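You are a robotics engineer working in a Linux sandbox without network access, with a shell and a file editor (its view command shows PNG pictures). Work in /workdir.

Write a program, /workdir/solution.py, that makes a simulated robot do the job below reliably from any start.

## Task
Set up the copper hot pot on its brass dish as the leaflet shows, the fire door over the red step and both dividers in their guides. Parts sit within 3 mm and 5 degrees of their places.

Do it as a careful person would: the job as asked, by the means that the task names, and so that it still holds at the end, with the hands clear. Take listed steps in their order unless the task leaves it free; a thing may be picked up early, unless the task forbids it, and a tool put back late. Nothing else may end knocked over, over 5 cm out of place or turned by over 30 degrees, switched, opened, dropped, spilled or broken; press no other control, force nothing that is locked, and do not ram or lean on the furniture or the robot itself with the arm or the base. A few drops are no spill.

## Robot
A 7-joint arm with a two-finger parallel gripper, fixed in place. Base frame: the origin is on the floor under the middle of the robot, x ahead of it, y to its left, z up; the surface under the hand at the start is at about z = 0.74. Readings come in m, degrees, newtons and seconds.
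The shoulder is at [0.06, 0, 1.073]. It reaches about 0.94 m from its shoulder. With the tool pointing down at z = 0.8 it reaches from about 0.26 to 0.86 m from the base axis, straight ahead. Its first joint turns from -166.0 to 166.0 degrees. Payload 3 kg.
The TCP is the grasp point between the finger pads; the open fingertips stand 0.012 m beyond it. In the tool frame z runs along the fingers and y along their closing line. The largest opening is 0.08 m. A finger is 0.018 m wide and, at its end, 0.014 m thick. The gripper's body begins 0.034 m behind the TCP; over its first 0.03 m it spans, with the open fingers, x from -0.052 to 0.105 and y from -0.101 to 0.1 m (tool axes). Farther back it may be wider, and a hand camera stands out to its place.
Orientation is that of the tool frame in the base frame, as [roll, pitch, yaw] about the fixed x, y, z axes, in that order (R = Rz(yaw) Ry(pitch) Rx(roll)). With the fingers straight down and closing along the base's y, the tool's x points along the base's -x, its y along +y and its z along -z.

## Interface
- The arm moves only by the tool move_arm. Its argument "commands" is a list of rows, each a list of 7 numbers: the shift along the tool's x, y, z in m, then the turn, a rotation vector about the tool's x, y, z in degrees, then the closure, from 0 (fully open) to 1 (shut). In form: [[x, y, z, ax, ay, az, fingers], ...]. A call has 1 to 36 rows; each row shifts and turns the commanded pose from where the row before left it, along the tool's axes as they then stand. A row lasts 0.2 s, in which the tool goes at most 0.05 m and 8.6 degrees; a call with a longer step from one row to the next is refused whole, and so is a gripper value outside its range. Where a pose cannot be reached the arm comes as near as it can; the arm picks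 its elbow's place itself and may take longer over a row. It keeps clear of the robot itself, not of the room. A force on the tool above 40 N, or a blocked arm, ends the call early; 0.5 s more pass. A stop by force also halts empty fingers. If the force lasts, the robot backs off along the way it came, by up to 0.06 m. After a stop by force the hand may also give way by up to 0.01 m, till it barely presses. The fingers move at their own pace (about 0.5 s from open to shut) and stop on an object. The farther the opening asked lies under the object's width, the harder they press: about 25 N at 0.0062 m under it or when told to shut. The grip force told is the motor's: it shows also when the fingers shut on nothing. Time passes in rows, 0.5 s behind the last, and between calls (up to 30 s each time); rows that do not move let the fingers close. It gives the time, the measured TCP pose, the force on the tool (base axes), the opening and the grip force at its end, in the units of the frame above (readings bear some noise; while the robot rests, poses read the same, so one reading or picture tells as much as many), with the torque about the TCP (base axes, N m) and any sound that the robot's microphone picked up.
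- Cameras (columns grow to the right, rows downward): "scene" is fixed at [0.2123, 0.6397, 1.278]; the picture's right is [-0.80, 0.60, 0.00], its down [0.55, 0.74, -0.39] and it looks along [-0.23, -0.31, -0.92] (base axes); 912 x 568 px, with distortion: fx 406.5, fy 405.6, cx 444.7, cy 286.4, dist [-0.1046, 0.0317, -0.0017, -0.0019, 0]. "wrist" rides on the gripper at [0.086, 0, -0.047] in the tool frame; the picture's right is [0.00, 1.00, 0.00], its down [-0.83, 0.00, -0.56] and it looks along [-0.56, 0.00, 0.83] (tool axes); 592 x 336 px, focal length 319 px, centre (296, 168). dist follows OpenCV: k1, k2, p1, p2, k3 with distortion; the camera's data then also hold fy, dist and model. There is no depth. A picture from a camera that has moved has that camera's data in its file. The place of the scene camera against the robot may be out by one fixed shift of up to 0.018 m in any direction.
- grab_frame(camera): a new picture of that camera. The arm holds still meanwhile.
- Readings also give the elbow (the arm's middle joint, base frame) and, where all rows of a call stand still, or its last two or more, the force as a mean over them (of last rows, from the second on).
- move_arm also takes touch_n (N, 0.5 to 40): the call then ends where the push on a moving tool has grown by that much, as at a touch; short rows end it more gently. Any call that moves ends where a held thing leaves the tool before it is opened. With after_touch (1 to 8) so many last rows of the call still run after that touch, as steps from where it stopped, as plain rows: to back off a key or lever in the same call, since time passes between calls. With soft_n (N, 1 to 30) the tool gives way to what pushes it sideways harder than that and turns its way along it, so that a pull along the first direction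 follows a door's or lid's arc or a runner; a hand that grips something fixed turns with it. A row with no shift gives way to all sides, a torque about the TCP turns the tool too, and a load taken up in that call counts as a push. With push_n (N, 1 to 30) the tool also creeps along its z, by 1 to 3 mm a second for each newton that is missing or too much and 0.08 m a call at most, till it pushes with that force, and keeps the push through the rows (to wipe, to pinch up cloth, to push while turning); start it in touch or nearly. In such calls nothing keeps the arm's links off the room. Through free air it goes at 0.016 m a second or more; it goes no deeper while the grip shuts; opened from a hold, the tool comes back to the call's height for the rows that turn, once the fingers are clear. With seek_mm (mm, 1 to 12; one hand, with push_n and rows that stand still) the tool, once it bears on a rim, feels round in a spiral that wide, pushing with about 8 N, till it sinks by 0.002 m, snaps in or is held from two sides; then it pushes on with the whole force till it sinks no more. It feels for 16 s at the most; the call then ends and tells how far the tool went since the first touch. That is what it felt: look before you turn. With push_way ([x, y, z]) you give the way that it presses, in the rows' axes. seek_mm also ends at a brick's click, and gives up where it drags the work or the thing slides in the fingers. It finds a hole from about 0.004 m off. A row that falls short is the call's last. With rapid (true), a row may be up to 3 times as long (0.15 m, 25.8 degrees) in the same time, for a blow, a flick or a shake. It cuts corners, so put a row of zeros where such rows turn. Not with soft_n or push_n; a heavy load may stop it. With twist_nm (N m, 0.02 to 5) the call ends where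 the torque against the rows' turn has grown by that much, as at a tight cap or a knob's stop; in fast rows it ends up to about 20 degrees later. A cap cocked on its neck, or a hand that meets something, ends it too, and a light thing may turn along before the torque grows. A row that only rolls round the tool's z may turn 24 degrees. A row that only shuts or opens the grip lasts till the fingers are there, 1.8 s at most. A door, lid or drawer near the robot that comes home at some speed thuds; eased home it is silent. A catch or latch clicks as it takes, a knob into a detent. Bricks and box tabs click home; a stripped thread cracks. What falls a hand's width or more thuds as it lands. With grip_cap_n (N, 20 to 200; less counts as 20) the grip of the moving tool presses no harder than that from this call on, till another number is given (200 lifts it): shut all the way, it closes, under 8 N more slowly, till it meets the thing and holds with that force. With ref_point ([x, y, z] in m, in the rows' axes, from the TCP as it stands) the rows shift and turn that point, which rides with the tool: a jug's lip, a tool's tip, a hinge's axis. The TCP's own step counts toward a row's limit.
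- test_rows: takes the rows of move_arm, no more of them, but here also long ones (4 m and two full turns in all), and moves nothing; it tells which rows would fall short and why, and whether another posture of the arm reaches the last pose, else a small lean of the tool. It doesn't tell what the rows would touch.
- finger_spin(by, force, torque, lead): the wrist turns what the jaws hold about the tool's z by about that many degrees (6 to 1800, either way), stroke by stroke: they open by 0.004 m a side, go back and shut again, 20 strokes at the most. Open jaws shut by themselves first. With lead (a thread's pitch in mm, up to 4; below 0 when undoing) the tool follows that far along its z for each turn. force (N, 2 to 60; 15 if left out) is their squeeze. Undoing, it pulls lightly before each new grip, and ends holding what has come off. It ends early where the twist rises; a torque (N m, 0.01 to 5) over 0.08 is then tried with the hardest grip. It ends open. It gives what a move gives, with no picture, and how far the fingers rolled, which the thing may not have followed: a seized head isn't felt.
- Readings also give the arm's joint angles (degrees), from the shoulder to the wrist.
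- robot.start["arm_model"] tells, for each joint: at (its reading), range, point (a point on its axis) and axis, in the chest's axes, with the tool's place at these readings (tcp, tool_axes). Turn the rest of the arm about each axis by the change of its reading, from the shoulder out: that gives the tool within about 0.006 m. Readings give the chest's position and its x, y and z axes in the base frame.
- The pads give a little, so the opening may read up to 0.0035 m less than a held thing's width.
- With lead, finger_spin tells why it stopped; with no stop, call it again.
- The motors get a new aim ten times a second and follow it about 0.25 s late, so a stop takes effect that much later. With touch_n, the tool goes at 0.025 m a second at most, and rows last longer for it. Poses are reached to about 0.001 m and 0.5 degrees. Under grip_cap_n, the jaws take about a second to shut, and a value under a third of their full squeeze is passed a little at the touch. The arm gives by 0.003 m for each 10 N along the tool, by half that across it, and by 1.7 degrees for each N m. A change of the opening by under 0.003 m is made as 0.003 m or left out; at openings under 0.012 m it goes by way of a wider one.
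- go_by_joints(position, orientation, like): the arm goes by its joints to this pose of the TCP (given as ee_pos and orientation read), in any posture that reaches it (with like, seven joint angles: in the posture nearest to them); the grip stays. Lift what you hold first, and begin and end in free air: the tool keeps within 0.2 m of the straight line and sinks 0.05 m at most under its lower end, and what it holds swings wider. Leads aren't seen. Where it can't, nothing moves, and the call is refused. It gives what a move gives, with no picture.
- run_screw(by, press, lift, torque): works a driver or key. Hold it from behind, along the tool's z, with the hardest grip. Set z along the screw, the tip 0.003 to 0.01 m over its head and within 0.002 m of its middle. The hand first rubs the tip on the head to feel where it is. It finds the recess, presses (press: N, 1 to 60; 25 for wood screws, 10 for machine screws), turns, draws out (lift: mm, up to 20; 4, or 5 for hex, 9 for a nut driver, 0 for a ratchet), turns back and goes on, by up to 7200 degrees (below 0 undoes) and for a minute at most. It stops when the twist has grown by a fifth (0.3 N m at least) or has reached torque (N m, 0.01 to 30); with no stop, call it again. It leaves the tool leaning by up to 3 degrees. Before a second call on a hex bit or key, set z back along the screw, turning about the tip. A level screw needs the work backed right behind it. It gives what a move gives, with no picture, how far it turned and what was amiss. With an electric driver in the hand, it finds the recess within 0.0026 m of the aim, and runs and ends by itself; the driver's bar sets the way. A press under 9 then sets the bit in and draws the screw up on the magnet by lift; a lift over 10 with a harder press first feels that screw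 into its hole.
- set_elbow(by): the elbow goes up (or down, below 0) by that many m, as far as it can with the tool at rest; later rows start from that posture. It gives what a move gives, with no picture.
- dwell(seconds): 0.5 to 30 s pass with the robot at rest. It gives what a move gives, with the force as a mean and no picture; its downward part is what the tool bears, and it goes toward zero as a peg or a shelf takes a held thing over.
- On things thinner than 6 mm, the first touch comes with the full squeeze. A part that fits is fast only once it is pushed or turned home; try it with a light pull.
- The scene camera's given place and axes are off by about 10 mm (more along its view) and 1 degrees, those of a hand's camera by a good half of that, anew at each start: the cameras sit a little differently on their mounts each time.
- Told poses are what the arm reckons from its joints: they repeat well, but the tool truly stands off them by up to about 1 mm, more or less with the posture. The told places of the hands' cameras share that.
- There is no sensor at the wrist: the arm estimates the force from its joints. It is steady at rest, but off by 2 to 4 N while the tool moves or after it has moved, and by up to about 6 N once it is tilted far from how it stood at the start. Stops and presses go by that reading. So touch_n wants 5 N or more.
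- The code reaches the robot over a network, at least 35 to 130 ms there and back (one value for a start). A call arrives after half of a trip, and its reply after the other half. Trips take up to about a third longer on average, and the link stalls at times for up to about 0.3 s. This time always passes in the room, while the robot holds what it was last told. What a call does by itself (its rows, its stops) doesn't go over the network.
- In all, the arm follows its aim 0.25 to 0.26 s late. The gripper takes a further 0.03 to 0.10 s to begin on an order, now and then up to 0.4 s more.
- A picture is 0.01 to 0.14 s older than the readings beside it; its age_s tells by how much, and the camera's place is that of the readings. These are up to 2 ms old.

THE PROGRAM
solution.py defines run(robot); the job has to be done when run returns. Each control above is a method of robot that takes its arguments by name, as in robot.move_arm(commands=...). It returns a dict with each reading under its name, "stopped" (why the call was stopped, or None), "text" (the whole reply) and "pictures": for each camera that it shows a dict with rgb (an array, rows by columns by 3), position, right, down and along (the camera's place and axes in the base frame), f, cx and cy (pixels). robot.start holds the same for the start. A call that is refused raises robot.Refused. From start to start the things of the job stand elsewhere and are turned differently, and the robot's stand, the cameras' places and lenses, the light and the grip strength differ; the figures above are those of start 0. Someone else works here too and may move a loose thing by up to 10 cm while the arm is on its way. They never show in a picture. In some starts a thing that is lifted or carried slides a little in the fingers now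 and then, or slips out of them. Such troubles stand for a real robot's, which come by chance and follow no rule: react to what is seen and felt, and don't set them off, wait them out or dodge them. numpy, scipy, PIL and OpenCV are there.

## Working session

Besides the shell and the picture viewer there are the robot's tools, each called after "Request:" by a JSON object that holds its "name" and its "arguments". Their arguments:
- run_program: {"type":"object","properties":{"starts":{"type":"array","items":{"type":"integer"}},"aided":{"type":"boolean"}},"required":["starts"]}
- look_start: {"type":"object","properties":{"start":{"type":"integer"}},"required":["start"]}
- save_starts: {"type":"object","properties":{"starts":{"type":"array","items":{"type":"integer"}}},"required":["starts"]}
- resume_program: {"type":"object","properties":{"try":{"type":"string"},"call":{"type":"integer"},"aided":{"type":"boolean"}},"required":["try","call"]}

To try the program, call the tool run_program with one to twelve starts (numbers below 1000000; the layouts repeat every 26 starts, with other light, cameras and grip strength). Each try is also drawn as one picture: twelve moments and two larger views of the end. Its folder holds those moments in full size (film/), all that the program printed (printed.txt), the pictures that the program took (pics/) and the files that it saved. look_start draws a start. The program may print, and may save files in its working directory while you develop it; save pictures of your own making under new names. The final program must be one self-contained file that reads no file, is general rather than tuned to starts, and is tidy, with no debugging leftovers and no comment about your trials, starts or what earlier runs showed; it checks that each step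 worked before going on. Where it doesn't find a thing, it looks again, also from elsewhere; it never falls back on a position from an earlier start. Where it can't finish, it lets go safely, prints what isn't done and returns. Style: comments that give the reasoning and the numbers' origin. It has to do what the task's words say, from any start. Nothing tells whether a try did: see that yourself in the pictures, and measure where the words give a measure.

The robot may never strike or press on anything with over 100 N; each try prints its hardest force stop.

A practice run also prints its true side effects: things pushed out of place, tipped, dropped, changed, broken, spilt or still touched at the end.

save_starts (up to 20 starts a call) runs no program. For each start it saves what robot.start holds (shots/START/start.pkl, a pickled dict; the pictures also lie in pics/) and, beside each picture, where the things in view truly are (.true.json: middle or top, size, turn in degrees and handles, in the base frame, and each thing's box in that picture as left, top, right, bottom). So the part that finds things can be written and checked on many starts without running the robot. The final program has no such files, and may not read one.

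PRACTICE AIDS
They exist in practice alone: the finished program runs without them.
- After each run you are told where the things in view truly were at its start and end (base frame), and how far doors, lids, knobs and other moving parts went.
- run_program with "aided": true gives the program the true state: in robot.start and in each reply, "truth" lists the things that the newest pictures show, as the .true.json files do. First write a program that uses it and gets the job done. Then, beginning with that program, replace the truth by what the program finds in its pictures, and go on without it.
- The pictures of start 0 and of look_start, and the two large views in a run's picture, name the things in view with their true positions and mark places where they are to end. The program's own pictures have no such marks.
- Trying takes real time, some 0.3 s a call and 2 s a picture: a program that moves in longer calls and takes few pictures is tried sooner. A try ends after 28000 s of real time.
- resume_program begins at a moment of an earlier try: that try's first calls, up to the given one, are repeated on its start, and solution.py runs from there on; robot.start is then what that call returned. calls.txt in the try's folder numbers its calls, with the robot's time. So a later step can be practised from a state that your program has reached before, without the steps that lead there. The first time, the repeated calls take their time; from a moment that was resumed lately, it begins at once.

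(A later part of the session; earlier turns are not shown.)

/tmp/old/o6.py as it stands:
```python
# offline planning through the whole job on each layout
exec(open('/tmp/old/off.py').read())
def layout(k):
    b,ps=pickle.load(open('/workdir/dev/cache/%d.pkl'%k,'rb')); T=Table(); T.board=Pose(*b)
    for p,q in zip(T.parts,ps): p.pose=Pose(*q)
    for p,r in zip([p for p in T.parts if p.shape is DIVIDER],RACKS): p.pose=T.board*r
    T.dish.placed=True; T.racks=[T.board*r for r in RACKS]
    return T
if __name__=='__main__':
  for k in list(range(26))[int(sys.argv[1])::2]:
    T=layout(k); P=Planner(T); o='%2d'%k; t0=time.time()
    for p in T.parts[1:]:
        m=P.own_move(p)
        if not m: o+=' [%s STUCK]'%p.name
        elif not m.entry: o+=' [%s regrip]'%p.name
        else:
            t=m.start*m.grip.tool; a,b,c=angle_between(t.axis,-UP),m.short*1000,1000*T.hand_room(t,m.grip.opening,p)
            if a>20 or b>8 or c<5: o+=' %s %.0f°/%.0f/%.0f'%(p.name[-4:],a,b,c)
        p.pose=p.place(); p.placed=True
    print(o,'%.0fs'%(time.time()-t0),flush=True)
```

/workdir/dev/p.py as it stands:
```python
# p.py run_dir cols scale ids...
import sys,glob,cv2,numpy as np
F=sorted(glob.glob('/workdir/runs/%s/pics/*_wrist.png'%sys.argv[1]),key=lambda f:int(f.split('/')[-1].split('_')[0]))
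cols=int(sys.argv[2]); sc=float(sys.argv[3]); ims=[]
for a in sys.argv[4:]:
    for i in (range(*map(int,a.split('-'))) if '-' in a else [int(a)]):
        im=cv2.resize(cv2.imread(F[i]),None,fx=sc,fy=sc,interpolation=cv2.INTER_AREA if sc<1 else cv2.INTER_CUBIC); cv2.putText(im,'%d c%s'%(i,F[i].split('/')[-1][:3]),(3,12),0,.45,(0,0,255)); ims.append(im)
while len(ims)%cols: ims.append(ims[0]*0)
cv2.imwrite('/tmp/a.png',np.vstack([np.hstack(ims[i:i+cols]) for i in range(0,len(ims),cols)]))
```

```bash
cd /workdir; cat src/b_shapes.py
```

```text
# ---------------------------------------------------------------- the parts
# Each part has its origin in the middle of its foot and z up. The figures are
# mm, measured on the parts. An edge is an array of rows [point, direction].

SPACING = 3.0   # mm between the sample points of an edge


def line(*corners):
    """The edge that runs straight from corner to corner."""
    rows = []
    for a, b in zip(np.array(corners[:-1], float), np.array(corners[1:], float)):
        n = max(1, round(np.linalg.norm(b - a) / SPACING))
        rows += [[(a + (b - a) * (i + 0.5) / n) * MM, unit(b - a)] for i in range(n)]
    return np.array(rows)


def polar(r, degrees, z):
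    return r * level(degrees) + z * UP


def arc(r, z, start=0.0, end=360.0):
    """An edge round the axis. Big circles need no more than 90 points."""
    n = max(2, round(min(np.radians(r) / SPACING, 0.25) * (end - start)))
    angles = start + (np.arange(n) + 0.5) * (end - start) / n
    return np.array([[polar(r, a, z) * MM, level(a + 90)] for a in angles])


def both_sides(edge):
    """An edge together with its twin half a turn round the axis."""
    return np.concatenate([edge, edge * [-1, -1, 1]])


def rings(*circles):
    return np.concatenate([arc(r, z) for r, z in circles])


class Shape:
    """What a part looks like and the room that it takes.

    edges: where the picture changes sharply. skin: for each colour, places that show it.
    keys, key_skin: those of them that tell how the part is turned.
    period: the turn after which it looks the same, 0 for a round part.
    fittings: blocks that stand out from it, as (size, middle of the foot).
    feigned: the share of its edges that other things of its colour can feign.
    flips: the turns about its x axis after which it looks much the same.
    """

    def __init__(self, name, hull, edges=None, skin=None, keys=None, key_skin=None, period=0,
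                 fittings=(), feigned=0.36, flips=()):
        self.name, self.hull, self.period, self.feigned = name, hull, period, feigned
        self.edges, self.skin, self.flips = edges, skin or {}, flips
        self.fittings = [(Box(name, size), Pose(np.array(at) * MM)) for size, at in fittings]
        self.keys, self.key_skin = keys, key_skin or {}
        self.radius = np.hypot(hull[:, 0], hull[:, 1]).max()
        self.height = hull[:, 2].max()
        self.middle = UP * self.height / 2
        self.rolls = isinstance(self, Turned) and self.radius < 0.03
        self.span = np.hypot(self.radius, self.height / 2)   # of a ball that holds it
        # Tilting lifts its middle up to the tilt from which it still rights itself. Beyond
        # that the middle sinks, down to the tilt at which it lies on its side.
        sinks = np.diff([-((hull - self.middle) @ turn([0, 1, 0], a)[2]).min() for a in range(181)]) < 0
        self.rights = sinks.argmax()
        self.lies = self.rights + sinks[self.rights:].argmin()

    def distance(self, points):
        """How far points (own frame) are from the part; below 0 inside it."""
        raise NotImplementedError

    def posed(self, middle, R):
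        """The pose that has its middle at this point."""
        return Pose(middle - R @ self.middle, R)

    def flipped(self, pose, degrees=180):
        return self.posed(pose(self.middle), pose.R @ turn([1, 0, 0], degrees))

    def colours(self, pose):
        """Its skin as it shows at this pose."""
        return self.skin

    def limbs(self, eye):
        """The edges where a curved wall turns out of the sight of this eye."""
        return np.empty((0, 2, 3))

    def hides(self, points, eye):
        """Which of the points (own frame) the part hides from the eye."""
        toward = unit(eye - points)
        nearest = ((self.middle - points) * toward).sum(axis=1)
        steps = np.arange(0, 2 * min(self.span, 0.11), 1.5 * MM)
        along = np.minimum(np.maximum(nearest - self.span, 1.5 * MM)[:, None] + steps,
                           np.linalg.norm(eye - points, axis=1)[:, None])
        return self.distance(points[:, None] + toward[:, None] * along[..., None]).min(axis=1) < -0.6 * MM


class Turned(Shape):
    """A part that is its section, a counter-clockwise polygon of (r, z), spun round z."""

    CELL, BORDER = 0.25, 40.0   # mm: grain and margin of the table of distances

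    def __init__(self, name, section, **looks):
        self.section = np.array(section, float)
        outline = [np.linspace(a, b, int(np.linalg.norm(b - a) / 20) + 1, endpoint=False)
                   for a, b in zip(self.section, np.roll(self.section, -1, axis=0))]
        hull = [arc(r, z)[::3, 0] for r, z in np.concatenate(outline) if r > 0]
        super().__init__(name, np.concatenate(hull), **looks)
        cells = (self.section + [0, self.BORDER]) / self.CELL
        size = (cells.max(axis=0) + self.BORDER / self.CELL).astype(int)
        solid = np.zeros(size[::-1], np.uint8)
        cv2.fillPoly(solid, [np.round(cells).astype(np.int32)], 1)
        outside, inside = (cv2.distanceTransform(m, cv2.DIST_L2, 5) for m in (1 - solid, solid))
        self.table = (outside - np.maximum(inside - 1, 0)) * self.CELL * MM

    def distance(self, points):
        cell = self.CELL * MM
        i = np.hypot(points[..., 0], points[..., 1]) / cell + 0.5
        j = (points[..., 2] + self.BORDER * MM) / cell + 0.5
        rows, columns = self.table.shape
        return self.table[np.clip(j.astype(int), 0, rows - 1),
                          np.minimum(i.astype(int), columns - 1)]

    def limbs(self, eye):
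        out, height, toward = np.hypot(eye[0], eye[1]) / MM, eye[2] / MM, heading_of(eye)
        found = [super().limbs(eye)]
        for (r0, z0), (r1, z1) in zip(self.section, self.section[1:]):
            if z1 - z0 > 3.5:   # an outer wall that is long enough to be seen
                cosine = (r0 + (r1 - r0) / (z1 - z0) * (height - z0)) / max(out, 1e-6)
                if abs(cosine) < 1:
                    for a in toward + np.degrees(np.arccos(cosine)) * np.array([-1, 1]):
                        found.append(line(polar(r0, a, z0), polar(r1, a, z1)))
        return np.concatenate(found)


class Box(Shape):
    """A part that is a plain block of this size."""

    def __init__(self, name, size, **looks):
        self.half = np.array(size) * MM / 2
        hull = lattice(*[np.linspace(-h, h, min(int(h / 0.004), 5) + 2) for h in self.half])
        super().__init__(name, hull + UP * self.half[2], **looks)

    def distance(self, points):
        beyond = np.abs(points - self.middle) - self.half
        return np.linalg.norm(np.maximum(beyond, 0), axis=-1) + np.minimum(beyond.max(axis=-1), 0)


class Plate(Box):
    """A thin block of bright steel. Its faces mirror the board while it stands, but show grey
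    when they look upward, within 50 degrees or so."""

    def colours(self, pose):
        if abs(pose.R[2, 0]) < 0.65:
            return self.skin
        x, y, z = self.half / MM * [np.sign(pose.R[2, 0]), 0.85, 1]
        return {'steel': np.concatenate([line((x, -y, k * z), (x, y, k * z)) for k in (0.2, 1, 1.8)])}


# The board's front edge, toward -y, is the robot's side. Two racks on it hold the dividers.
BOARD = Box(
    'bamboo board', (740, 340, 12),
    edges=line((-370, -170, 12), (370, -170, 12), (370, 170, 12), (-370, 170, 12), (-370, -170, 12))[::3],
    fittings=[((13, 37, 13), (x, -115, 12)) for x in (230, 310)])
RACKS = [place for _, place in BOARD.fittings]
DISH_ON_BOARD = Pose([0, 0.045, BOARD.height])   # a first guess, till the board itself is found

DISH = Turned(
    'brass dish',
    [(0, 0), (73, 0), (85, 12), (85, 14), (82, 14), (72, 4), (50, 4), (50, 10), (49, 12),
     (47, 12), (47, 4), (28, 4), (28, 8), (26, 8), (25, 4), (0, 4)],
    edges=rings((85, 14), (82, 14), (72, 4), (47, 12), (26, 8)),
    skin={'brass': rings((78, 10), (37, 4), (12, 4))},
    keys=np.concatenate([
        line((-13, -50, 17), (13, -50, 17)), line((-13, -66, 17), (13, -66, 17)),
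        line((-17, -50, 13), (-17, -66, 13)), line((17, -50, 13), (17, -66, 13))]),
    key_skin={'red': np.concatenate([line((-15, y, 16), (15, y, 16)) for y in (-53, -58, -63)])},
    period=360, fittings=[((34, 16, 13), (0, -58, 4))])

HOLDER = Turned(
    'fuel holder',
    [(0, 0), (24, 0), (24, 21), (23, 22), (21, 22), (20.5, 20), (20.5, 3), (0, 3)],
    edges=rings((24, 1), (23.8, 21.2), (21, 22), (20.5, 3.4)),
    skin={'steel': rings((22, 22), (14, 3), (14, 0))},
    flips=[180])

BLOCK = Turned(
    'fuel block',
    [(0, 0), (17, 0), (18.5, 1.5), (18.5, 26.5), (17, 28), (0, 28)],
    edges=rings((18.5, 1.6), (18.5, 26.4)),
    skin={'pink': rings((13, 0), (18.5, 7), (18.5, 21), (13, 28))})

BURNER = Turned(
    'burner ring',
    [(25, 0), (28, 0), (28, 23), (25, 26), (11.5, 26), (11.5, 22), (22, 22), (22, 8), (25, 8)],
    edges=rings((28, 0), (28, 23), (25, 26), (11.5, 26), (25, 0)),
    skin={'black': rings((28, 6), (28, 18), (21, 26), (18, 22))},
    flips=[180])

# The fire door, 46 degrees wide and 41 high, faces -y. The pot's keys go into two
# notches on the x axis, 16 degrees wide and 8 deep. A brass band runs round over the door.
DOOR = [(-113, 0), (-113, 30), (-110, 36), (-102, 40.5), (-90, 41), (-78, 40.5), (-70, 36),
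        (-67, 30), (-67, 0)]
STAND = Turned(
    'fire stand',
    [(51.7, 0), (55.3, 0), (55.3, 62), (51.7, 62)],
    edges=rings((51.7, 62), (55.3, 62), (55.5, 47.7), (56, 44), (55.3, 0), (51.7, 0)),
    skin={'copper': rings((55.3, 55), (51.7, 50), (55.3, 14), (51.7, 14))},
    keys=np.concatenate(
        [line(*[polar(r, a, z) for a, z in DOOR]) for r in (51.7, 55.3)]
        + [both_sides(line(*[polar(r, a, z) for a, z in ((-8, 62), (-8, 54), (8, 54), (8, 62))]))
           for r in (51.7, 55.3)]
        + [both_sides(line(polar(51.7, a, 62), polar(55.3, a, 62))) for a in (-8, 8)]),
    key_skin={'not copper': np.concatenate(
        [arc(r, z, -108, -72) for r in (51.7, 55.3) for z in (8, 20, 32)])},
    period=360, flips=[180])

# The handles lie on the x axis, the guides for the dividers on the y axis.
POT = Turned(
    'copper pot',
    [(47, 0), (50, 0), (50, 8), (72, 8), (83, 20), (88, 61), (97, 61), (97, 64), (86, 64),
     (81, 22), (71, 12), (28, 12), (25, 50), (21, 80), (20.5, 102), (18.3, 102), (18.3, 80),
     (25, 8), (47, 8)],
    edges=rings((97, 64), (86, 64), (20.5, 102), (18.3, 102)),
    skin={'steel': rings((91, 64), (50, 12)), 'copper': rings((21, 90), (24, 60))},
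    keys=both_sides(np.concatenate(
        [line((x, -11, 52), (x, 11, 52)) for x in (110, 115)]
        + [line((x, y0, 50), (x, y1, 50)) for x in (-4, 4) for y0, y1 in ((27, 35), (73, 83))])),
    key_skin={'brass': both_sides(line((98, -18, 52), (107, -18, 52), (112.5, -12, 52),
                                       (112.5, 12, 52), (107, 18, 52), (98, 18, 52)))},
    period=180,
    fittings=[((10, 10, 38), (0, y, 12)) for y in (-78, -31, 31, 78)]
    + [((28, 44, 8), (x, 0, 48)) for x in (-102, 102)])

# The corners at its foot are cut off.
PLATE = [(-17, 0), (17, 0), (25, 8), (25, 42.5), (23.5, 44), (-23.5, 44), (-25, 42.5), (-25, 8), (-17, 0)]
DIVIDER = Plate(
    'broth divider', (3, 50, 44),
    edges=np.concatenate([line(*[(x, y, z) for y, z in PLATE]) for x in (-1.5, 1.5)]),
    skin={'steel': line((0, -24, 44), (0, 24, 44))},
    period=180, feigned=0.46, flips=[90, 180, 270])

LID = Turned(
    'ring lid',
    [(81, 0), (84, 0), (84, 6), (92, 6), (92, 7.5), (26, 27), (26, 36), (22, 36), (22, 24),
     (81, 6)],
    edges=rings((92, 7.5), (62.5, 16.5), (57, 18), (26, 36), (22, 36)),
    skin={'copper': rings((78, 11.7), (42, 22.3))})

FLUE = Turned(
    'flue pipe',
    [(13, 0), (15, 0), (16.5, 2), (16.5, 10), (21.3, 10), (21.3, 14), (19.7, 17), (18.3, 59),
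     (20, 60), (20, 63), (16, 63), (16, 20), (13, 10)],
    edges=rings((20, 63), (16, 63), (21.3, 10), (15.5, 0.5), (13, 0)),
    skin={'copper': rings((18.6, 52), (19, 38), (19.5, 24))},
    feigned=0.42, flips=[180])

CAP = Turned(
    'damper cap',
    [(0, 0), (13, 0), (14.5, 2), (14.5, 7), (21, 7), (21, 8.5), (6, 14), (8, 16), (8, 26),
     (5.5, 29), (0, 29)],
    edges=rings((21, 8), (13.5, 0.5), (7.5, 15), (7.7, 26.5), (5.5, 29)),
    skin={'brass': rings((17, 10), (12, 11.9), (18, 7), (9, 0)), 'dark': rings((8, 21), (3, 29))},
    feigned=0.45)
```

```bash
cd /workdir; ls runs/040_start1045/film; python3 dev/p.py 040_start1045 3 1 37-46
```

```text
00_0s.png
01_56s.png
02_98s.png
03_155s.png
04_218s.png
05_312s.png
06_477s.png
07_700s.png
08_1000s.png
09_1173s.png
10_1390s.png
11_1609s.png
```

View /tmp/a.png

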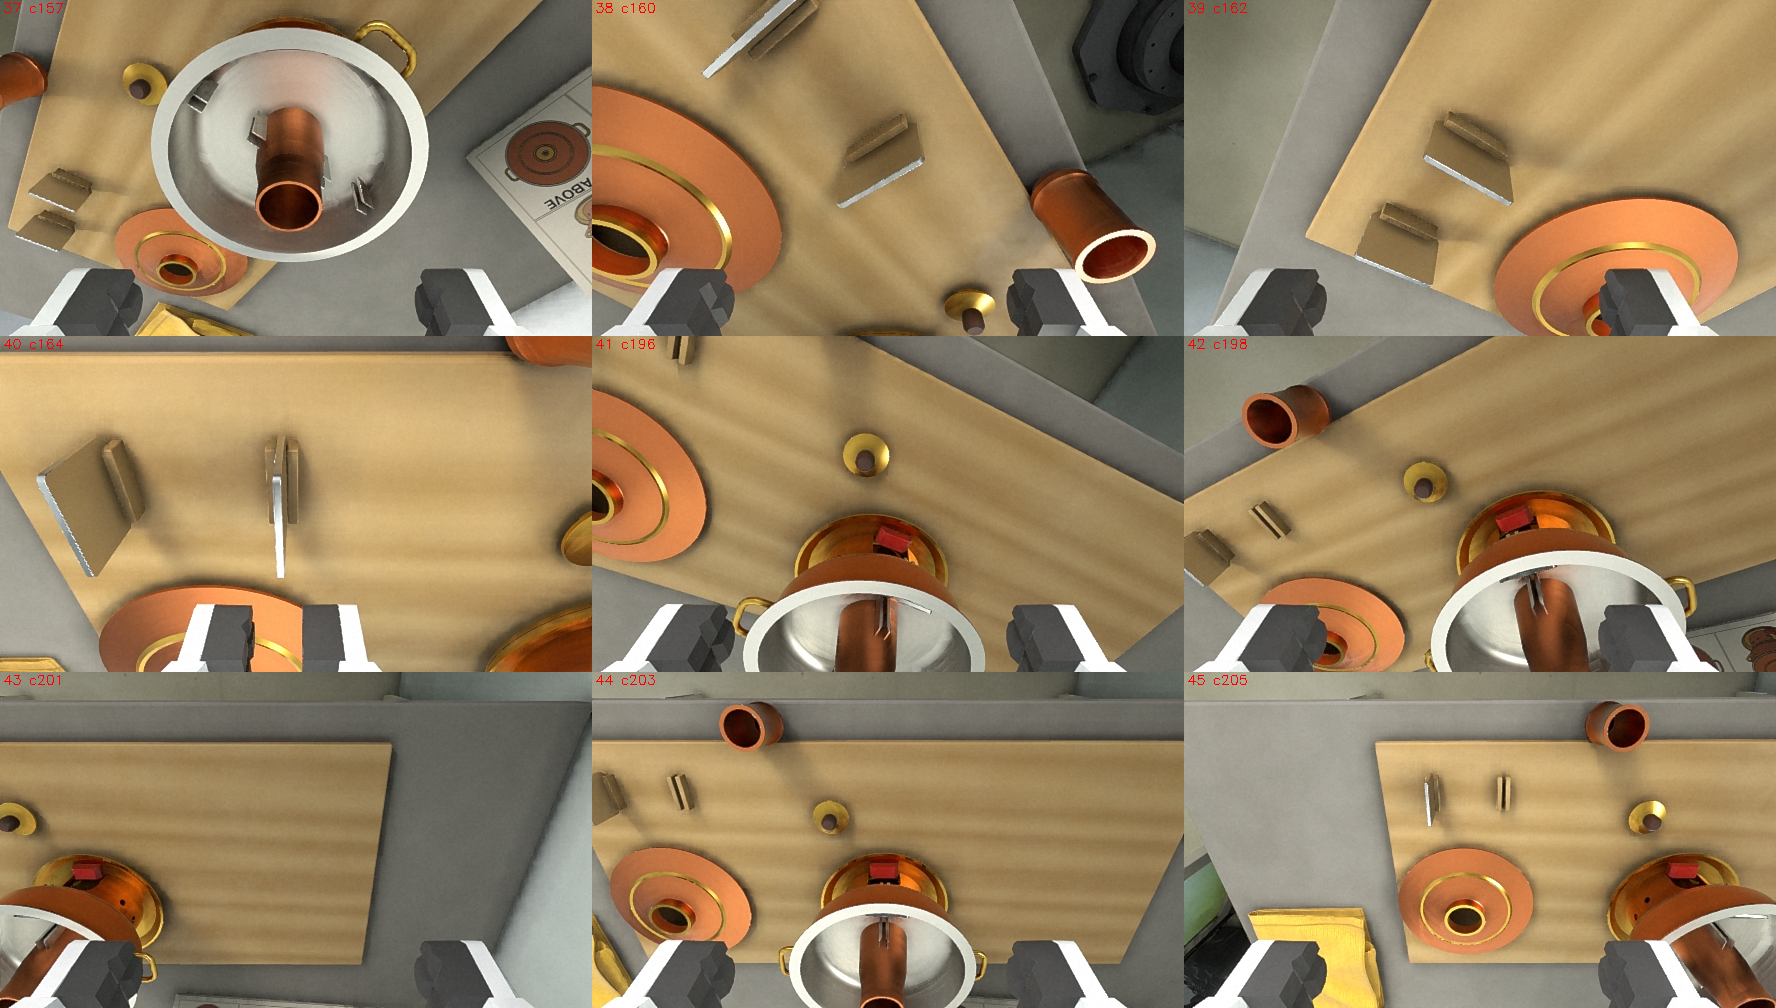

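```bash
cd /workdir; cp solution.py /tmp/solution_v40.py; cp -r src /tmp/src_v40; cat > solution.py <<'E'
def run(robot):
    s=robot.start
    print({k:s[k] for k in ('ee_pos','orientation','contact_force','grip_width','stopped')})
    for cam in ('wrist','scene'):
        r=robot.grab_frame(camera=cam)
        for t in r.get('truth',[]):
            if any(w in str(t) for w in ('divider','copper pot')): print(cam,t)
E
```

```text
(no output)
```

Request:
{"name": "resume_program", "arguments": {"try": "040_start1045", "call": 139, "aided": true}}

```text
start 1045: the program ran to its end; ended at 333 s after 2 calls; force stops 0; side effects: hp divider0 is still touched; picture: runs/041_start1045/film.png
truly, at the start (base frame, m): fuel holder middle [0.062, 0.555, 0.763], turned 0.0 degrees; fuel block middle [0.115, 0.486, 0.754], turned 19.0 degrees; burner ring middle [0.222, 0.514, 0.765], turned 147.0 degrees; fire stand middle [-0.046, 0.567, 0.783], turned 0.0 degrees; copper pot middle [0.03, 0.741, 0.803], turned 0.0 degrees; broth divider middle [0.492, 0.56, 0.774], turned 0.0 degrees; broth divider middle [0.572, 0.56, 0.774], turned 0.0 degrees; ring lid middle [0.539, 0.723, 0.77], turned -70.0 degrees; flue pipe middle [0.388, 0.486, 0.772], turned 161.0 degrees; damper cap middle [0.324, 0.59, 0.766], turned -21.0 degrees
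truly, at the end (base frame, m): fuel holder middle [0.262, 0.719, 0.768], turned -45.0 degrees; burner ring middle [0.262, 0.718, 0.784], turned 147.0 degrees; fire stand middle [0.263, 0.72, 0.788], turned -1.0 degrees; copper pot middle [0.262, 0.721, 0.862], turned -2.0 degrees; broth divider middle [0.26, 0.667, 0.899], turned -2.0 degrees; broth divider middle [0.572, 0.56, 0.774], turned 0.0 degrees; ring lid middle [0.539, 0.723, 0.77], turned -70.0 degrees; flue pipe middle [0.388, 0.485, 0.772], turned 161.0 degrees; damper cap middle [0.324, 0.59, 0.766], turned -21.0 degrees; brass dish middle [0.262, 0.72, 0.76], turned 0.0 degrees; bamboo board middle [0.262, 0.675, 0.752], turned 0.0 degrees
{'ee_pos': [0.2592, 0.6683, 0.9281], 'orientation': [179.9, -0.1, -92.0], 'contact_force': [-0.3, 1.7, -0.4], 'grip_width': 0.0018, 'stopped': None}
wrist {'name': 'copper pot', 'centre': [0.262, 0.721, 0.862], 'size': [0.23, 0.194, 0.102], 'yaw': -2.0, 'tilt': 0, 'foot_top_z': [0.811, 0.913]}
wrist {'name': 'broth divider', 'centre': [0.26, 0.667, 0.899], 'size': [0.003, 0.05, 0.044], 'yaw': -2.0, 'tilt': 1, 'foot_top_z': [0.877, 0.921]}
wrist {'name': 'broth divider', 'centre': [0.572, 0.56, 0.774], 'size': [0.003, 0.05, 0.044], 'yaw': 0.0, 'tilt': 0, 'foot_top_z': [0.752, 0.796]}
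scene {'name': 'copper pot', 'centre': [0.262, 0.721, 0.862], 'size': [0.23, 0.194, 0.102], 'yaw': -2.0, 'tilt': 0, 'foot_top_z': [0.811, 0.913]}
scene {'name': 'broth divider', 'centre': [0.26, 0.667, 0.899], 'size': [0.003, 0.05, 0.044], 'yaw': -2.0, 'tilt': 1, 'foot_top_z': [0.877, 0.921]}
scene {'name': 'broth divider', 'centre': [0.572, 0.56, 0.774], 'size': [0.003, 0.05, 0.044], 'yaw': 0.0, 'tilt': 0, 'foot_top_z': [0.752, 0.796]}
```

Request:
{"name": "resume_program", "arguments": {"try": "040_start1045", "call": 142, "aided": true}}

```text
start 1045: the program ran to its end; ended at 345 s after 2 calls; force stops 0; side effects: hp divider0 is still touched; picture: runs/042_start1045/film.png
truly, at the start (base frame, m): fuel holder middle [0.062, 0.555, 0.763], turned 0.0 degrees; fuel block middle [0.115, 0.486, 0.754], turned 19.0 degrees; burner ring middle [0.222, 0.514, 0.765], turned 147.0 degrees; fire stand middle [-0.046, 0.567, 0.783], turned 0.0 degrees; copper pot middle [0.03, 0.741, 0.803], turned 0.0 degrees; broth divider middle [0.492, 0.56, 0.774], turned 0.0 degrees; broth divider middle [0.572, 0.56, 0.774], turned 0.0 degrees; ring lid middle [0.539, 0.723, 0.77], turned -70.0 degrees; flue pipe middle [0.388, 0.486, 0.772], turned 161.0 degrees; damper cap middle [0.324, 0.59, 0.766], turned -21.0 degrees
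truly, at the end (base frame, m): fuel holder middle [0.262, 0.719, 0.768], turned -45.0 degrees; burner ring middle [0.262, 0.718, 0.784], turned 147.0 degrees; fire stand middle [0.263, 0.72, 0.788], turned -1.0 degrees; copper pot middle [0.262, 0.721, 0.862], turned -2.0 degrees; broth divider middle [0.26, 0.667, 0.845], turned -2.0 degrees; broth divider middle [0.572, 0.56, 0.774], turned 0.0 degrees; ring lid middle [0.539, 0.723, 0.77], turned -70.0 degrees; flue pipe middle [0.388, 0.485, 0.772], turned 161.0 degrees; damper cap middle [0.324, 0.59, 0.766], turned -21.0 degrees; brass dish middle [0.262, 0.72, 0.76], turned 0.0 degrees; bamboo board middle [0.262, 0.675, 0.752], turned 0.0 degrees
{'ee_pos': [0.2589, 0.6679, 0.8701], 'orientation': [-180.0, -0.1, -92.0], 'contact_force': [-0.7, 1.0, 3.1], 'grip_width': 0.0021, 'stopped': None}
wrist {'name': 'copper pot', 'centre': [0.262, 0.721, 0.862], 'size': [0.23, 0.194, 0.102], 'yaw': -2.0, 'tilt': 0, 'foot_top_z': [0.811, 0.913]}
wrist {'name': 'broth divider', 'centre': [0.26, 0.667, 0.845], 'size': [0.003, 0.05, 0.044], 'yaw': -2.0, 'tilt': 0, 'foot_top_z': [0.823, 0.867]}
wrist {'name': 'broth divider', 'centre': [0.572, 0.56, 0.774], 'size': [0.003, 0.05, 0.044], 'yaw': 0.0, 'tilt': 0, 'foot_top_z': [0.752, 0.796]}
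scene {'name': 'copper pot', 'centre': [0.262, 0.721, 0.862], 'size': [0.23, 0.194, 0.102], 'yaw': -2.0, 'tilt': 0, 'foot_top_z': [0.811, 0.913]}
scene {'name': 'broth divider', 'centre': [0.26, 0.667, 0.845], 'size': [0.003, 0.05, 0.044], 'yaw': -2.0, 'tilt': 0, 'foot_top_z': [0.823, 0.867]}
scene {'name': 'broth divider', 'centre': [0.572, 0.56, 0.774], 'size': [0.003, 0.05, 0.044], 'yaw': 0.0, 'tilt': 0, 'foot_top_z': [0.752, 0.796]}
```

Request:
{"name": "resume_program", "arguments": {"try": "040_start1045", "call": 145, "aided": true}}

```text
start 1045: the program ran to its end; ended at 355 s after 2 calls; force stops 0; side effects: hp divider0 is still touched; picture: runs/043_start1045/film.png
truly, at the start (base frame, m): fuel holder middle [0.062, 0.555, 0.763], turned 0.0 degrees; fuel block middle [0.115, 0.486, 0.754], turned 19.0 degrees; burner ring middle [0.222, 0.514, 0.765], turned 147.0 degrees; fire stand middle [-0.046, 0.567, 0.783], turned 0.0 degrees; copper pot middle [0.03, 0.741, 0.803], turned 0.0 degrees; broth divider middle [0.492, 0.56, 0.774], turned 0.0 degrees; broth divider middle [0.572, 0.56, 0.774], turned 0.0 degrees; ring lid middle [0.539, 0.723, 0.77], turned -70.0 degrees; flue pipe middle [0.388, 0.486, 0.772], turned 161.0 degrees; damper cap middle [0.324, 0.59, 0.766], turned -21.0 degrees
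truly, at the end (base frame, m): fuel holder middle [0.262, 0.719, 0.768], turned -45.0 degrees; burner ring middle [0.262, 0.718, 0.784], turned 147.0 degrees; fire stand middle [0.263, 0.72, 0.788], turned -1.0 degrees; copper pot middle [0.262, 0.721, 0.862], turned -2.0 degrees; broth divider middle [0.261, 0.667, 0.846], turned -2.0 degrees; broth divider middle [0.572, 0.56, 0.774], turned 0.0 degrees; ring lid middle [0.539, 0.723, 0.77], turned -70.0 degrees; flue pipe middle [0.388, 0.485, 0.772], turned 161.0 degrees; damper cap middle [0.324, 0.59, 0.766], turned -21.0 degrees; brass dish middle [0.262, 0.72, 0.76], turned 0.0 degrees; bamboo board middle [0.262, 0.675, 0.752], turned 0.0 degrees
{'ee_pos': [0.2602, 0.6683, 0.8708], 'orientation': [-180.0, -0.1, -92.0], 'contact_force': [-0.8, 0.7, 0.2], 'grip_width': 0.0021, 'stopped': None}
wrist {'name': 'copper pot', 'centre': [0.262, 0.721, 0.862], 'size': [0.23, 0.194, 0.102], 'yaw': -2.0, 'tilt': 0, 'foot_top_z': [0.811, 0.913]}
wrist {'name': 'broth divider', 'centre': [0.261, 0.667, 0.846], 'size': [0.003, 0.05, 0.044], 'yaw': -2.0, 'tilt': 0, 'foot_top_z': [0.824, 0.868]}
wrist {'name': 'broth divider', 'centre': [0.572, 0.56, 0.774], 'size': [0.003, 0.05, 0.044], 'yaw': 0.0, 'tilt': 0, 'foot_top_z': [0.752, 0.796]}
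scene {'name': 'copper pot', 'centre': [0.262, 0.721, 0.862], 'size': [0.23, 0.194, 0.102], 'yaw': -2.0, 'tilt': 0, 'foot_top_z': [0.811, 0.913]}
scene {'name': 'broth divider', 'centre': [0.261, 0.667, 0.846], 'size': [0.003, 0.05, 0.044], 'yaw': -2.0, 'tilt': 0, 'foot_top_z': [0.824, 0.868]}
scene {'name': 'broth divider', 'centre': [0.572, 0.56, 0.774], 'size': [0.003, 0.05, 0.044], 'yaw': 0.0, 'tilt': 0, 'foot_top_z': [0.752, 0.796]}
```

Request:
{"name": "resume_program", "arguments": {"try": "040_start1045", "call": 157, "aided": true}}

```text
start 1045: the program ran to its end; ended at 392 s after 2 calls; force stops 0; side effects: hp divider0 is still touched; picture: runs/044_start1045/film.png
truly, at the start (base frame, m): fuel holder middle [0.062, 0.555, 0.763], turned 0.0 degrees; fuel block middle [0.115, 0.486, 0.754], turned 19.0 degrees; burner ring middle [0.222, 0.514, 0.765], turned 147.0 degrees; fire stand middle [-0.046, 0.567, 0.783], turned 0.0 degrees; copper pot middle [0.03, 0.741, 0.803], turned 0.0 degrees; broth divider middle [0.492, 0.56, 0.774], turned 0.0 degrees; broth divider middle [0.572, 0.56, 0.774], turned 0.0 degrees; ring lid middle [0.539, 0.723, 0.77], turned -70.0 degrees; flue pipe middle [0.388, 0.486, 0.772], turned 161.0 degrees; damper cap middle [0.324, 0.59, 0.766], turned -21.0 degrees
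truly, at the end (base frame, m): fuel holder middle [0.262, 0.719, 0.768], turned -45.0 degrees; burner ring middle [0.262, 0.718, 0.784], turned 147.0 degrees; fire stand middle [0.263, 0.72, 0.788], turned -1.0 degrees; copper pot middle [0.262, 0.72, 0.862], turned -2.0 degrees; broth divider middle [0.26, 0.664, 0.879], turned -2.0 degrees; broth divider middle [0.572, 0.56, 0.774], turned 0.0 degrees; ring lid middle [0.539, 0.723, 0.77], turned -70.0 degrees; flue pipe middle [0.388, 0.485, 0.772], turned 161.0 degrees; damper cap middle [0.324, 0.59, 0.766], turned -21.0 degrees; brass dish middle [0.262, 0.72, 0.76], turned 0.0 degrees; bamboo board middle [0.262, 0.675, 0.752], turned 0.0 degrees
{'ee_pos': [0.2595, 0.665, 0.9047], 'orientation': [-180.0, -0.1, -92.0], 'contact_force': [0.2, 1.3, -2.5], 'grip_width': 0.0021, 'stopped': None}
wrist {'name': 'copper pot', 'centre': [0.262, 0.72, 0.862], 'size': [0.23, 0.194, 0.102], 'yaw': -2.0, 'tilt': 0, 'foot_top_z': [0.811, 0.913]}
wrist {'name': 'broth divider', 'centre': [0.26, 0.664, 0.88], 'size': [0.003, 0.05, 0.044], 'yaw': -2.0, 'tilt': 0, 'foot_top_z': [0.857, 0.902]}
wrist {'name': 'broth divider', 'centre': [0.572, 0.56, 0.774], 'size': [0.003, 0.05, 0.044], 'yaw': 0.0, 'tilt': 0, 'foot_top_z': [0.752, 0.796]}
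scene {'name': 'copper pot', 'centre': [0.262, 0.72, 0.862], 'size': [0.23, 0.194, 0.102], 'yaw': -2.0, 'tilt': 0, 'foot_top_z': [0.811, 0.913]}
scene {'name': 'broth divider', 'centre': [0.26, 0.664, 0.88], 'size': [0.003, 0.05, 0.044], 'yaw': -2.0, 'tilt': 0, 'foot_top_z': [0.857, 0.902]}
scene {'name': 'broth divider', 'centre': [0.572, 0.56, 0.774], 'size': [0.003, 0.05, 0.044], 'yaw': 0.0, 'tilt': 0, 'foot_top_z': [0.752, 0.796]}
```

```bash
cd /workdir; cat > solution.py <<'E'
def run(robot):
    s=robot.start
    print({k:s.get(k) for k in ('ee_pos','orientation','contact_force','grip_width','stopped')}, s.get('text','')[:150])
    r=robot.grab_frame(camera='scene')
    for t in r.get('truth',[]):
        if 'divider' in str(t): print(t['centre'],t['tilt']); break
E
```

```text
(no output)
```

Request:
{"name": "resume_program", "arguments": {"try": "040_start1045", "call": 137, "aided": true}}

```text
start 1045: the program ran to its end; ended at 327 s after 1 calls; force stops 0; side effects: hp divider0 is still touched; picture: runs/045_start1045/film.png
truly, at the start (base frame, m): fuel holder middle [0.062, 0.555, 0.763], turned 0.0 degrees; fuel block middle [0.115, 0.486, 0.754], turned 19.0 degrees; burner ring middle [0.222, 0.514, 0.765], turned 147.0 degrees; fire stand middle [-0.046, 0.567, 0.783], turned 0.0 degrees; copper pot middle [0.03, 0.741, 0.803], turned 0.0 degrees; broth divider middle [0.492, 0.56, 0.774], turned 0.0 degrees; broth divider middle [0.572, 0.56, 0.774], turned 0.0 degrees; ring lid middle [0.539, 0.723, 0.77], turned -70.0 degrees; flue pipe middle [0.388, 0.486, 0.772], turned 161.0 degrees; damper cap middle [0.324, 0.59, 0.766], turned -21.0 degrees
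truly, at the end (base frame, m): fuel holder middle [0.262, 0.719, 0.768], turned -45.0 degrees; burner ring middle [0.262, 0.718, 0.784], turned 147.0 degrees; fire stand middle [0.263, 0.72, 0.788], turned -1.0 degrees; copper pot middle [0.262, 0.721, 0.862], turned -2.0 degrees; broth divider middle [0.492, 0.56, 0.774], turned 0.0 degrees; broth divider middle [0.572, 0.56, 0.774], turned 0.0 degrees; ring lid middle [0.539, 0.723, 0.77], turned -70.0 degrees; flue pipe middle [0.388, 0.485, 0.772], turned 161.0 degrees; damper cap middle [0.324, 0.59, 0.766], turned -21.0 degrees; bamboo board middle [0.262, 0.675, 0.752], turned 0.0 degrees; brass dish middle [0.262, 0.72, 0.76], turned 0.0 degrees; yellow t-shirt middle [0.762, 0.866, 0.752], its own corners (two of the hem, then the upper outer ends) [[0.691, 0.741, 0.742], [0.688, 0.754, 0.752], [0.772, 0.842, 0.756], [0.788, 0.847, 0.745]], the middle of its top edge [0.833, 0.768, 0.749], 25% lying open
{'ee_pos': [0.4904, 0.5612, 0.7991], 'orientation': [-179.8, 0.1, -90.3], 'contact_force': [0.3, 0.9, 0.7], 'grip_width': 0.0021, 'stopped': None} time: 326.7
ee_pos: [0.4904, 0.5612, 0.7991]
orientation: [-179.8, 0.1, -90.3]
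contact_force: [0.3, 0.9, 0.7]
mean force: [0.27, 1.01, 0.72]
ft_torque
[0.492, 0.56, 0.774] 1
```

Request:
{"name": "resume_program", "arguments": {"try": "040_start1045", "call": 140, "aided": true}}

```text
start 1045: the program ran to its end; ended at 335 s after 1 calls; force stops 0; side effects: hp divider0 is still touched; picture: runs/046_start1045/film.png
truly, at the start (base frame, m): fuel holder middle [0.062, 0.555, 0.763], turned 0.0 degrees; fuel block middle [0.115, 0.486, 0.754], turned 19.0 degrees; burner ring middle [0.222, 0.514, 0.765], turned 147.0 degrees; fire stand middle [-0.046, 0.567, 0.783], turned 0.0 degrees; copper pot middle [0.03, 0.741, 0.803], turned 0.0 degrees; broth divider middle [0.492, 0.56, 0.774], turned 0.0 degrees; broth divider middle [0.572, 0.56, 0.774], turned 0.0 degrees; ring lid middle [0.539, 0.723, 0.77], turned -70.0 degrees; flue pipe middle [0.388, 0.486, 0.772], turned 161.0 degrees; damper cap middle [0.324, 0.59, 0.766], turned -21.0 degrees
truly, at the end (base frame, m): fuel holder middle [0.262, 0.719, 0.768], turned -45.0 degrees; burner ring middle [0.262, 0.718, 0.784], turned 147.0 degrees; fire stand middle [0.263, 0.72, 0.788], turned -1.0 degrees; copper pot middle [0.262, 0.721, 0.862], turned -2.0 degrees; broth divider middle [0.26, 0.666, 0.887], turned -2.0 degrees; broth divider middle [0.572, 0.56, 0.774], turned 0.0 degrees; ring lid middle [0.539, 0.723, 0.77], turned -70.0 degrees; flue pipe middle [0.388, 0.485, 0.772], turned 161.0 degrees; damper cap middle [0.324, 0.59, 0.766], turned -21.0 degrees; brass dish middle [0.262, 0.72, 0.76], turned 0.0 degrees; bamboo board middle [0.262, 0.675, 0.752], turned 0.0 degrees
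{'ee_pos': [0.2593, 0.6674, 0.912], 'orientation': [-180.0, -0.1, -92.0], 'contact_force': [-0.3, 1.3, 1.0], 'grip_width': 0.0021, 'stopped': None} time: 334.8
ee_pos: [0.2593, 0.6674, 0.912]
orientation: [-180.0, -0.1, -92.0]
contact_force: [-0.3, 1.3, 1.0]
ft_torque: [0.12, -0.04, 0.18]
grip_wid
[0.26, 0.666, 0.887] 0
```

Request:
{"name": "resume_program", "arguments": {"try": "040_start1045", "call": 159, "aided": true}}

```text
start 1045: the program ran to its end; ended at 399 s after 1 calls; force stops 0; side effects: hp divider0 is still touched; picture: runs/047_start1045/film.png
truly, at the start (base frame, m): fuel holder middle [0.062, 0.555, 0.763], turned 0.0 degrees; fuel block middle [0.115, 0.486, 0.754], turned 19.0 degrees; burner ring middle [0.222, 0.514, 0.765], turned 147.0 degrees; fire stand middle [-0.046, 0.567, 0.783], turned 0.0 degrees; copper pot middle [0.03, 0.741, 0.803], turned 0.0 degrees; broth divider middle [0.492, 0.56, 0.774], turned 0.0 degrees; broth divider middle [0.572, 0.56, 0.774], turned 0.0 degrees; ring lid middle [0.539, 0.723, 0.77], turned -70.0 degrees; flue pipe middle [0.388, 0.486, 0.772], turned 161.0 degrees; damper cap middle [0.324, 0.59, 0.766], turned -21.0 degrees
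truly, at the end (base frame, m): fuel holder middle [0.262, 0.719, 0.768], turned -45.0 degrees; burner ring middle [0.262, 0.718, 0.784], turned 147.0 degrees; fire stand middle [0.263, 0.72, 0.788], turned -1.0 degrees; copper pot middle [0.262, 0.72, 0.862], turned -2.0 degrees; broth divider middle [0.49, 0.558, 0.797], turned 0.0 degrees; broth divider middle [0.572, 0.56, 0.774], turned 0.0 degrees; ring lid middle [0.539, 0.723, 0.77], turned -70.0 degrees; flue pipe middle [0.388, 0.485, 0.772], turned 161.0 degrees; damper cap middle [0.324, 0.59, 0.766], turned -21.0 degrees; bamboo board middle [0.262, 0.675, 0.752], turned 0.0 degrees; brass dish middle [0.262, 0.72, 0.76], turned 0.0 degrees; yellow t-shirt middle [0.762, 0.866, 0.752], its own corners (two of the hem, then the upper outer ends) [[0.691, 0.741, 0.742], [0.688, 0.754, 0.752], [0.772, 0.842, 0.756], [0.788, 0.847, 0.745]], the middle of its top edge [0.833, 0.768, 0.749], 25% lying open
{'ee_pos': [0.4896, 0.5598, 0.8271], 'orientation': [179.7, -0.3, -90.2], 'contact_force': [-0.6, 1.8, 0.1], 'grip_width': 0.0018, 'stopped': None} time: 398.4
ee_pos: [0.4896, 0.5598, 0.8271]
orientation: [179.7, -0.3, -90.2]
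contact_force: [-0.6, 1.8, 0.1]
ft_torque: [-0.13, -0.21, 0.08]
grip_wi
[0.49, 0.558, 0.797] 1
```

```bash
cd /workdir; cp /tmp/solution_v40.py solution.py; cat dev/replay.py dev/o6.py dev/tdiv.sh; cat dev/tdiv.py 2>/dev/null; cat dev/sub.py
```

```text
# replay: rebuild a job's bearings from a run's own pictures (final builds have no log)
exec(open('/workdir/dev/off.py').read())
import json
def pics(d):
    F=sorted(glob.glob('/workdir/runs/%s/pics/*_wrist.png'%d),key=lambda f:int(f.split('/')[-1].split('_')[0])); out=[]
    for f in F:
        j=json.load(open(f[:-3]+'json')); j['rgb']=cv2.imread(f)[...,::-1].copy(); j['call']=int(f.split('/')[-1].split('_')[0]); out.append(j)
    return out
def bearings(d):
    P=pics(d); f='/workdir/dev/cache/%s.pkl'%d; j=Job(Fake()); T=j.table
    if not os.path.exists(f):
        n=[1]
        def picture():
            n[0]+=1; return View(P[n[0]-1],.08,j.optics)
        j.picture=picture; j.look=lambda *a: picture(); j.arm.move=lambda *a,**k: None
        j.robot.start=dict(j.robot.start,ee_pos=(View(P[0],.08,j.optics).tool.p).tolist())
        j.get_bearings(); tl=lambda p: p and (p.p,p.R)
        pickle.dump(dict(slip=tl(j.optics.slip),wood=j.optics.wood,board=tl(T.board),parts=[tl(p.pose) for p in T.parts]),open(f,'wb'))
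    s=pickle.load(open(f,'rb')); j=Job(Fake()); T=j.table
    j.optics.slip=Pose(*s['slip']); j.optics.wood=s['wood']; T.board=Pose(*s['board']); T.racks=[T.board*r for r in RACKS]
    for p,q in zip(T.parts,s['parts']): p.pose=q and Pose(*q)
    T.dish.placed=True
    return j,P
def seat(j,n):
    for p in j.table.parts[1:n+1]: p.pose=p.place(0); p.placed=True
# offline planning through the whole job on each layout
exec(open('/workdir/dev/off.py').read())
def layout(k):
    b,ps=pickle.load(open('/workdir/dev/cache/%d.pkl'%k,'rb')); T=Table(); T.board=Pose(*b)
    for p,q in zip(T.parts,ps): p.pose=Pose(*q)
    for p,r in zip([p for p in T.parts if p.shape is DIVIDER],RACKS): p.pose=T.board*r
    T.dish.placed=True; T.racks=[T.board*r for r in RACKS]
    return T
if __name__=='__main__':
  for k in list(range(26))[int(sys.argv[1])::2]:
    T=layout(k); P=Planner(T); o='%2d'%k; t0=time.time()
    for p in T.parts[1:]:
        m=P.own_move(p)
        if not m: o+=' [%s STUCK]'%p.name
        elif not m.entry: o+=' [%s regrip]'%p.name
        else:
            t=m.start*m.grip.tool; a,b,c=angle_between(t.axis,-UP),m.short*1000,1000*T.hand_room(t,m.grip.opening,p)
            if a>20 or b>8 or c<5: o+=' %s %.0f°/%.0f/%.0f'%(p.name[-4:],a,b,c)
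        p.pose=p.place(); p.placed=True
    print(o,'%.0fs'%(time.time()-t0),flush=True)
python3 dev/tdiv.py 0 > /tmp/o1.txt 2>&1 & python3 dev/tdiv.py 1 > /tmp/o2.txt 2>&1; wait; sort /tmp/o1.txt /tmp/o2.txt
python3 -c "
import cv2,numpy as np; cv2.imwrite('/tmp/a.png',np.vstack([cv2.imread('/tmp/d%d.png'%i) for i in (0,1)]))"
exec(open('/workdir/dev/replay.py').read())
half=int(sys.argv[1]); C=[]
for r,i,a,b,t in pickle.load(open('/workdir/dev/cache/div.pkl','rb')):
    j=job_at(b); vs=[View(l['pic'],l['w'],j.optics) for l in (a,b)]; c=np.array(t['centre'])
    for p in j.parts[6:8]:
        if p.pose and np.linalg.norm(p.middle-c)<.03: p.pose=None
    d=next((p for p in j.parts[6:8] if not p.pose),j.parts[7]); d.pose=None
    C.append((r[:3]+r[9:]+':%d'%i,j,d,vs,c,a['name']=='seek',t['tilt']))
for ids,mid,far in [(i,(.475,.51,.772),i<62) for i in (56,60,62,69,72)]+[(i,(.479,.527,.763),i in(75,82,108)) for i in (75,80,82,87,106,108)]:
    j,P=bearings('038_start1043'); seat(j,6); d=j.table.parts[7]; d.pose=None
    C.append(('1043:%d'%ids,j,d,[View(P[k],.08,j.optics) for k in (ids,ids+1)],np.array(mid),far,0))
ims=[]
for name,j,d,vs,c,far,tilt in C[half::2]:
    t0=time.process_time(); d.last=c+[.004,-.003,.002]
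    if far:
        pose,w=j.finder.spot(d,vs,d.last+[.02,.01,0]); j.finder.aim(vs,d); m=Match(DIVIDER,pose,vs) if pose else None
    else:
        d.pose=DIVIDER.posed(d.last,turn([0,1,0],90)); m=j.finder.measure(d,vs); pose=m.pose; w=m.score
    print('%-12s'%name,'far ' if far else 'near',*(('err',(pose(DIVIDER.middle)-c)*1000,'tilt %.0f/%d slope %.0f'%(pose.tilt,tilt,np.degrees(np.arccos(abs(pose.R[2,0])))),'w%.0f e%.2f c%.2f'%(w,m.edges,m.colour),m.believable) if pose else ['NONE']),'%.0fs'%(time.process_time()-t0),flush=True)
    if pose and not far: ims+=[cv2.resize(draw(v,[(DIVIDER,pose)],2,300),(230,230),interpolation=cv2.INTER_AREA) for v in vs]
sheet(ims,6,'/tmp/d%d.png'%half)
def sub(f, a, b, n=1):
    f='/workdir/src/'+f; s=open(f).read()
    assert s.count(a)>=1, (f,a)
    assert n==0 or s.count(a)==n, (f,a,s.count(a))
    open(f,'w').write(s.replace(a,b))
```

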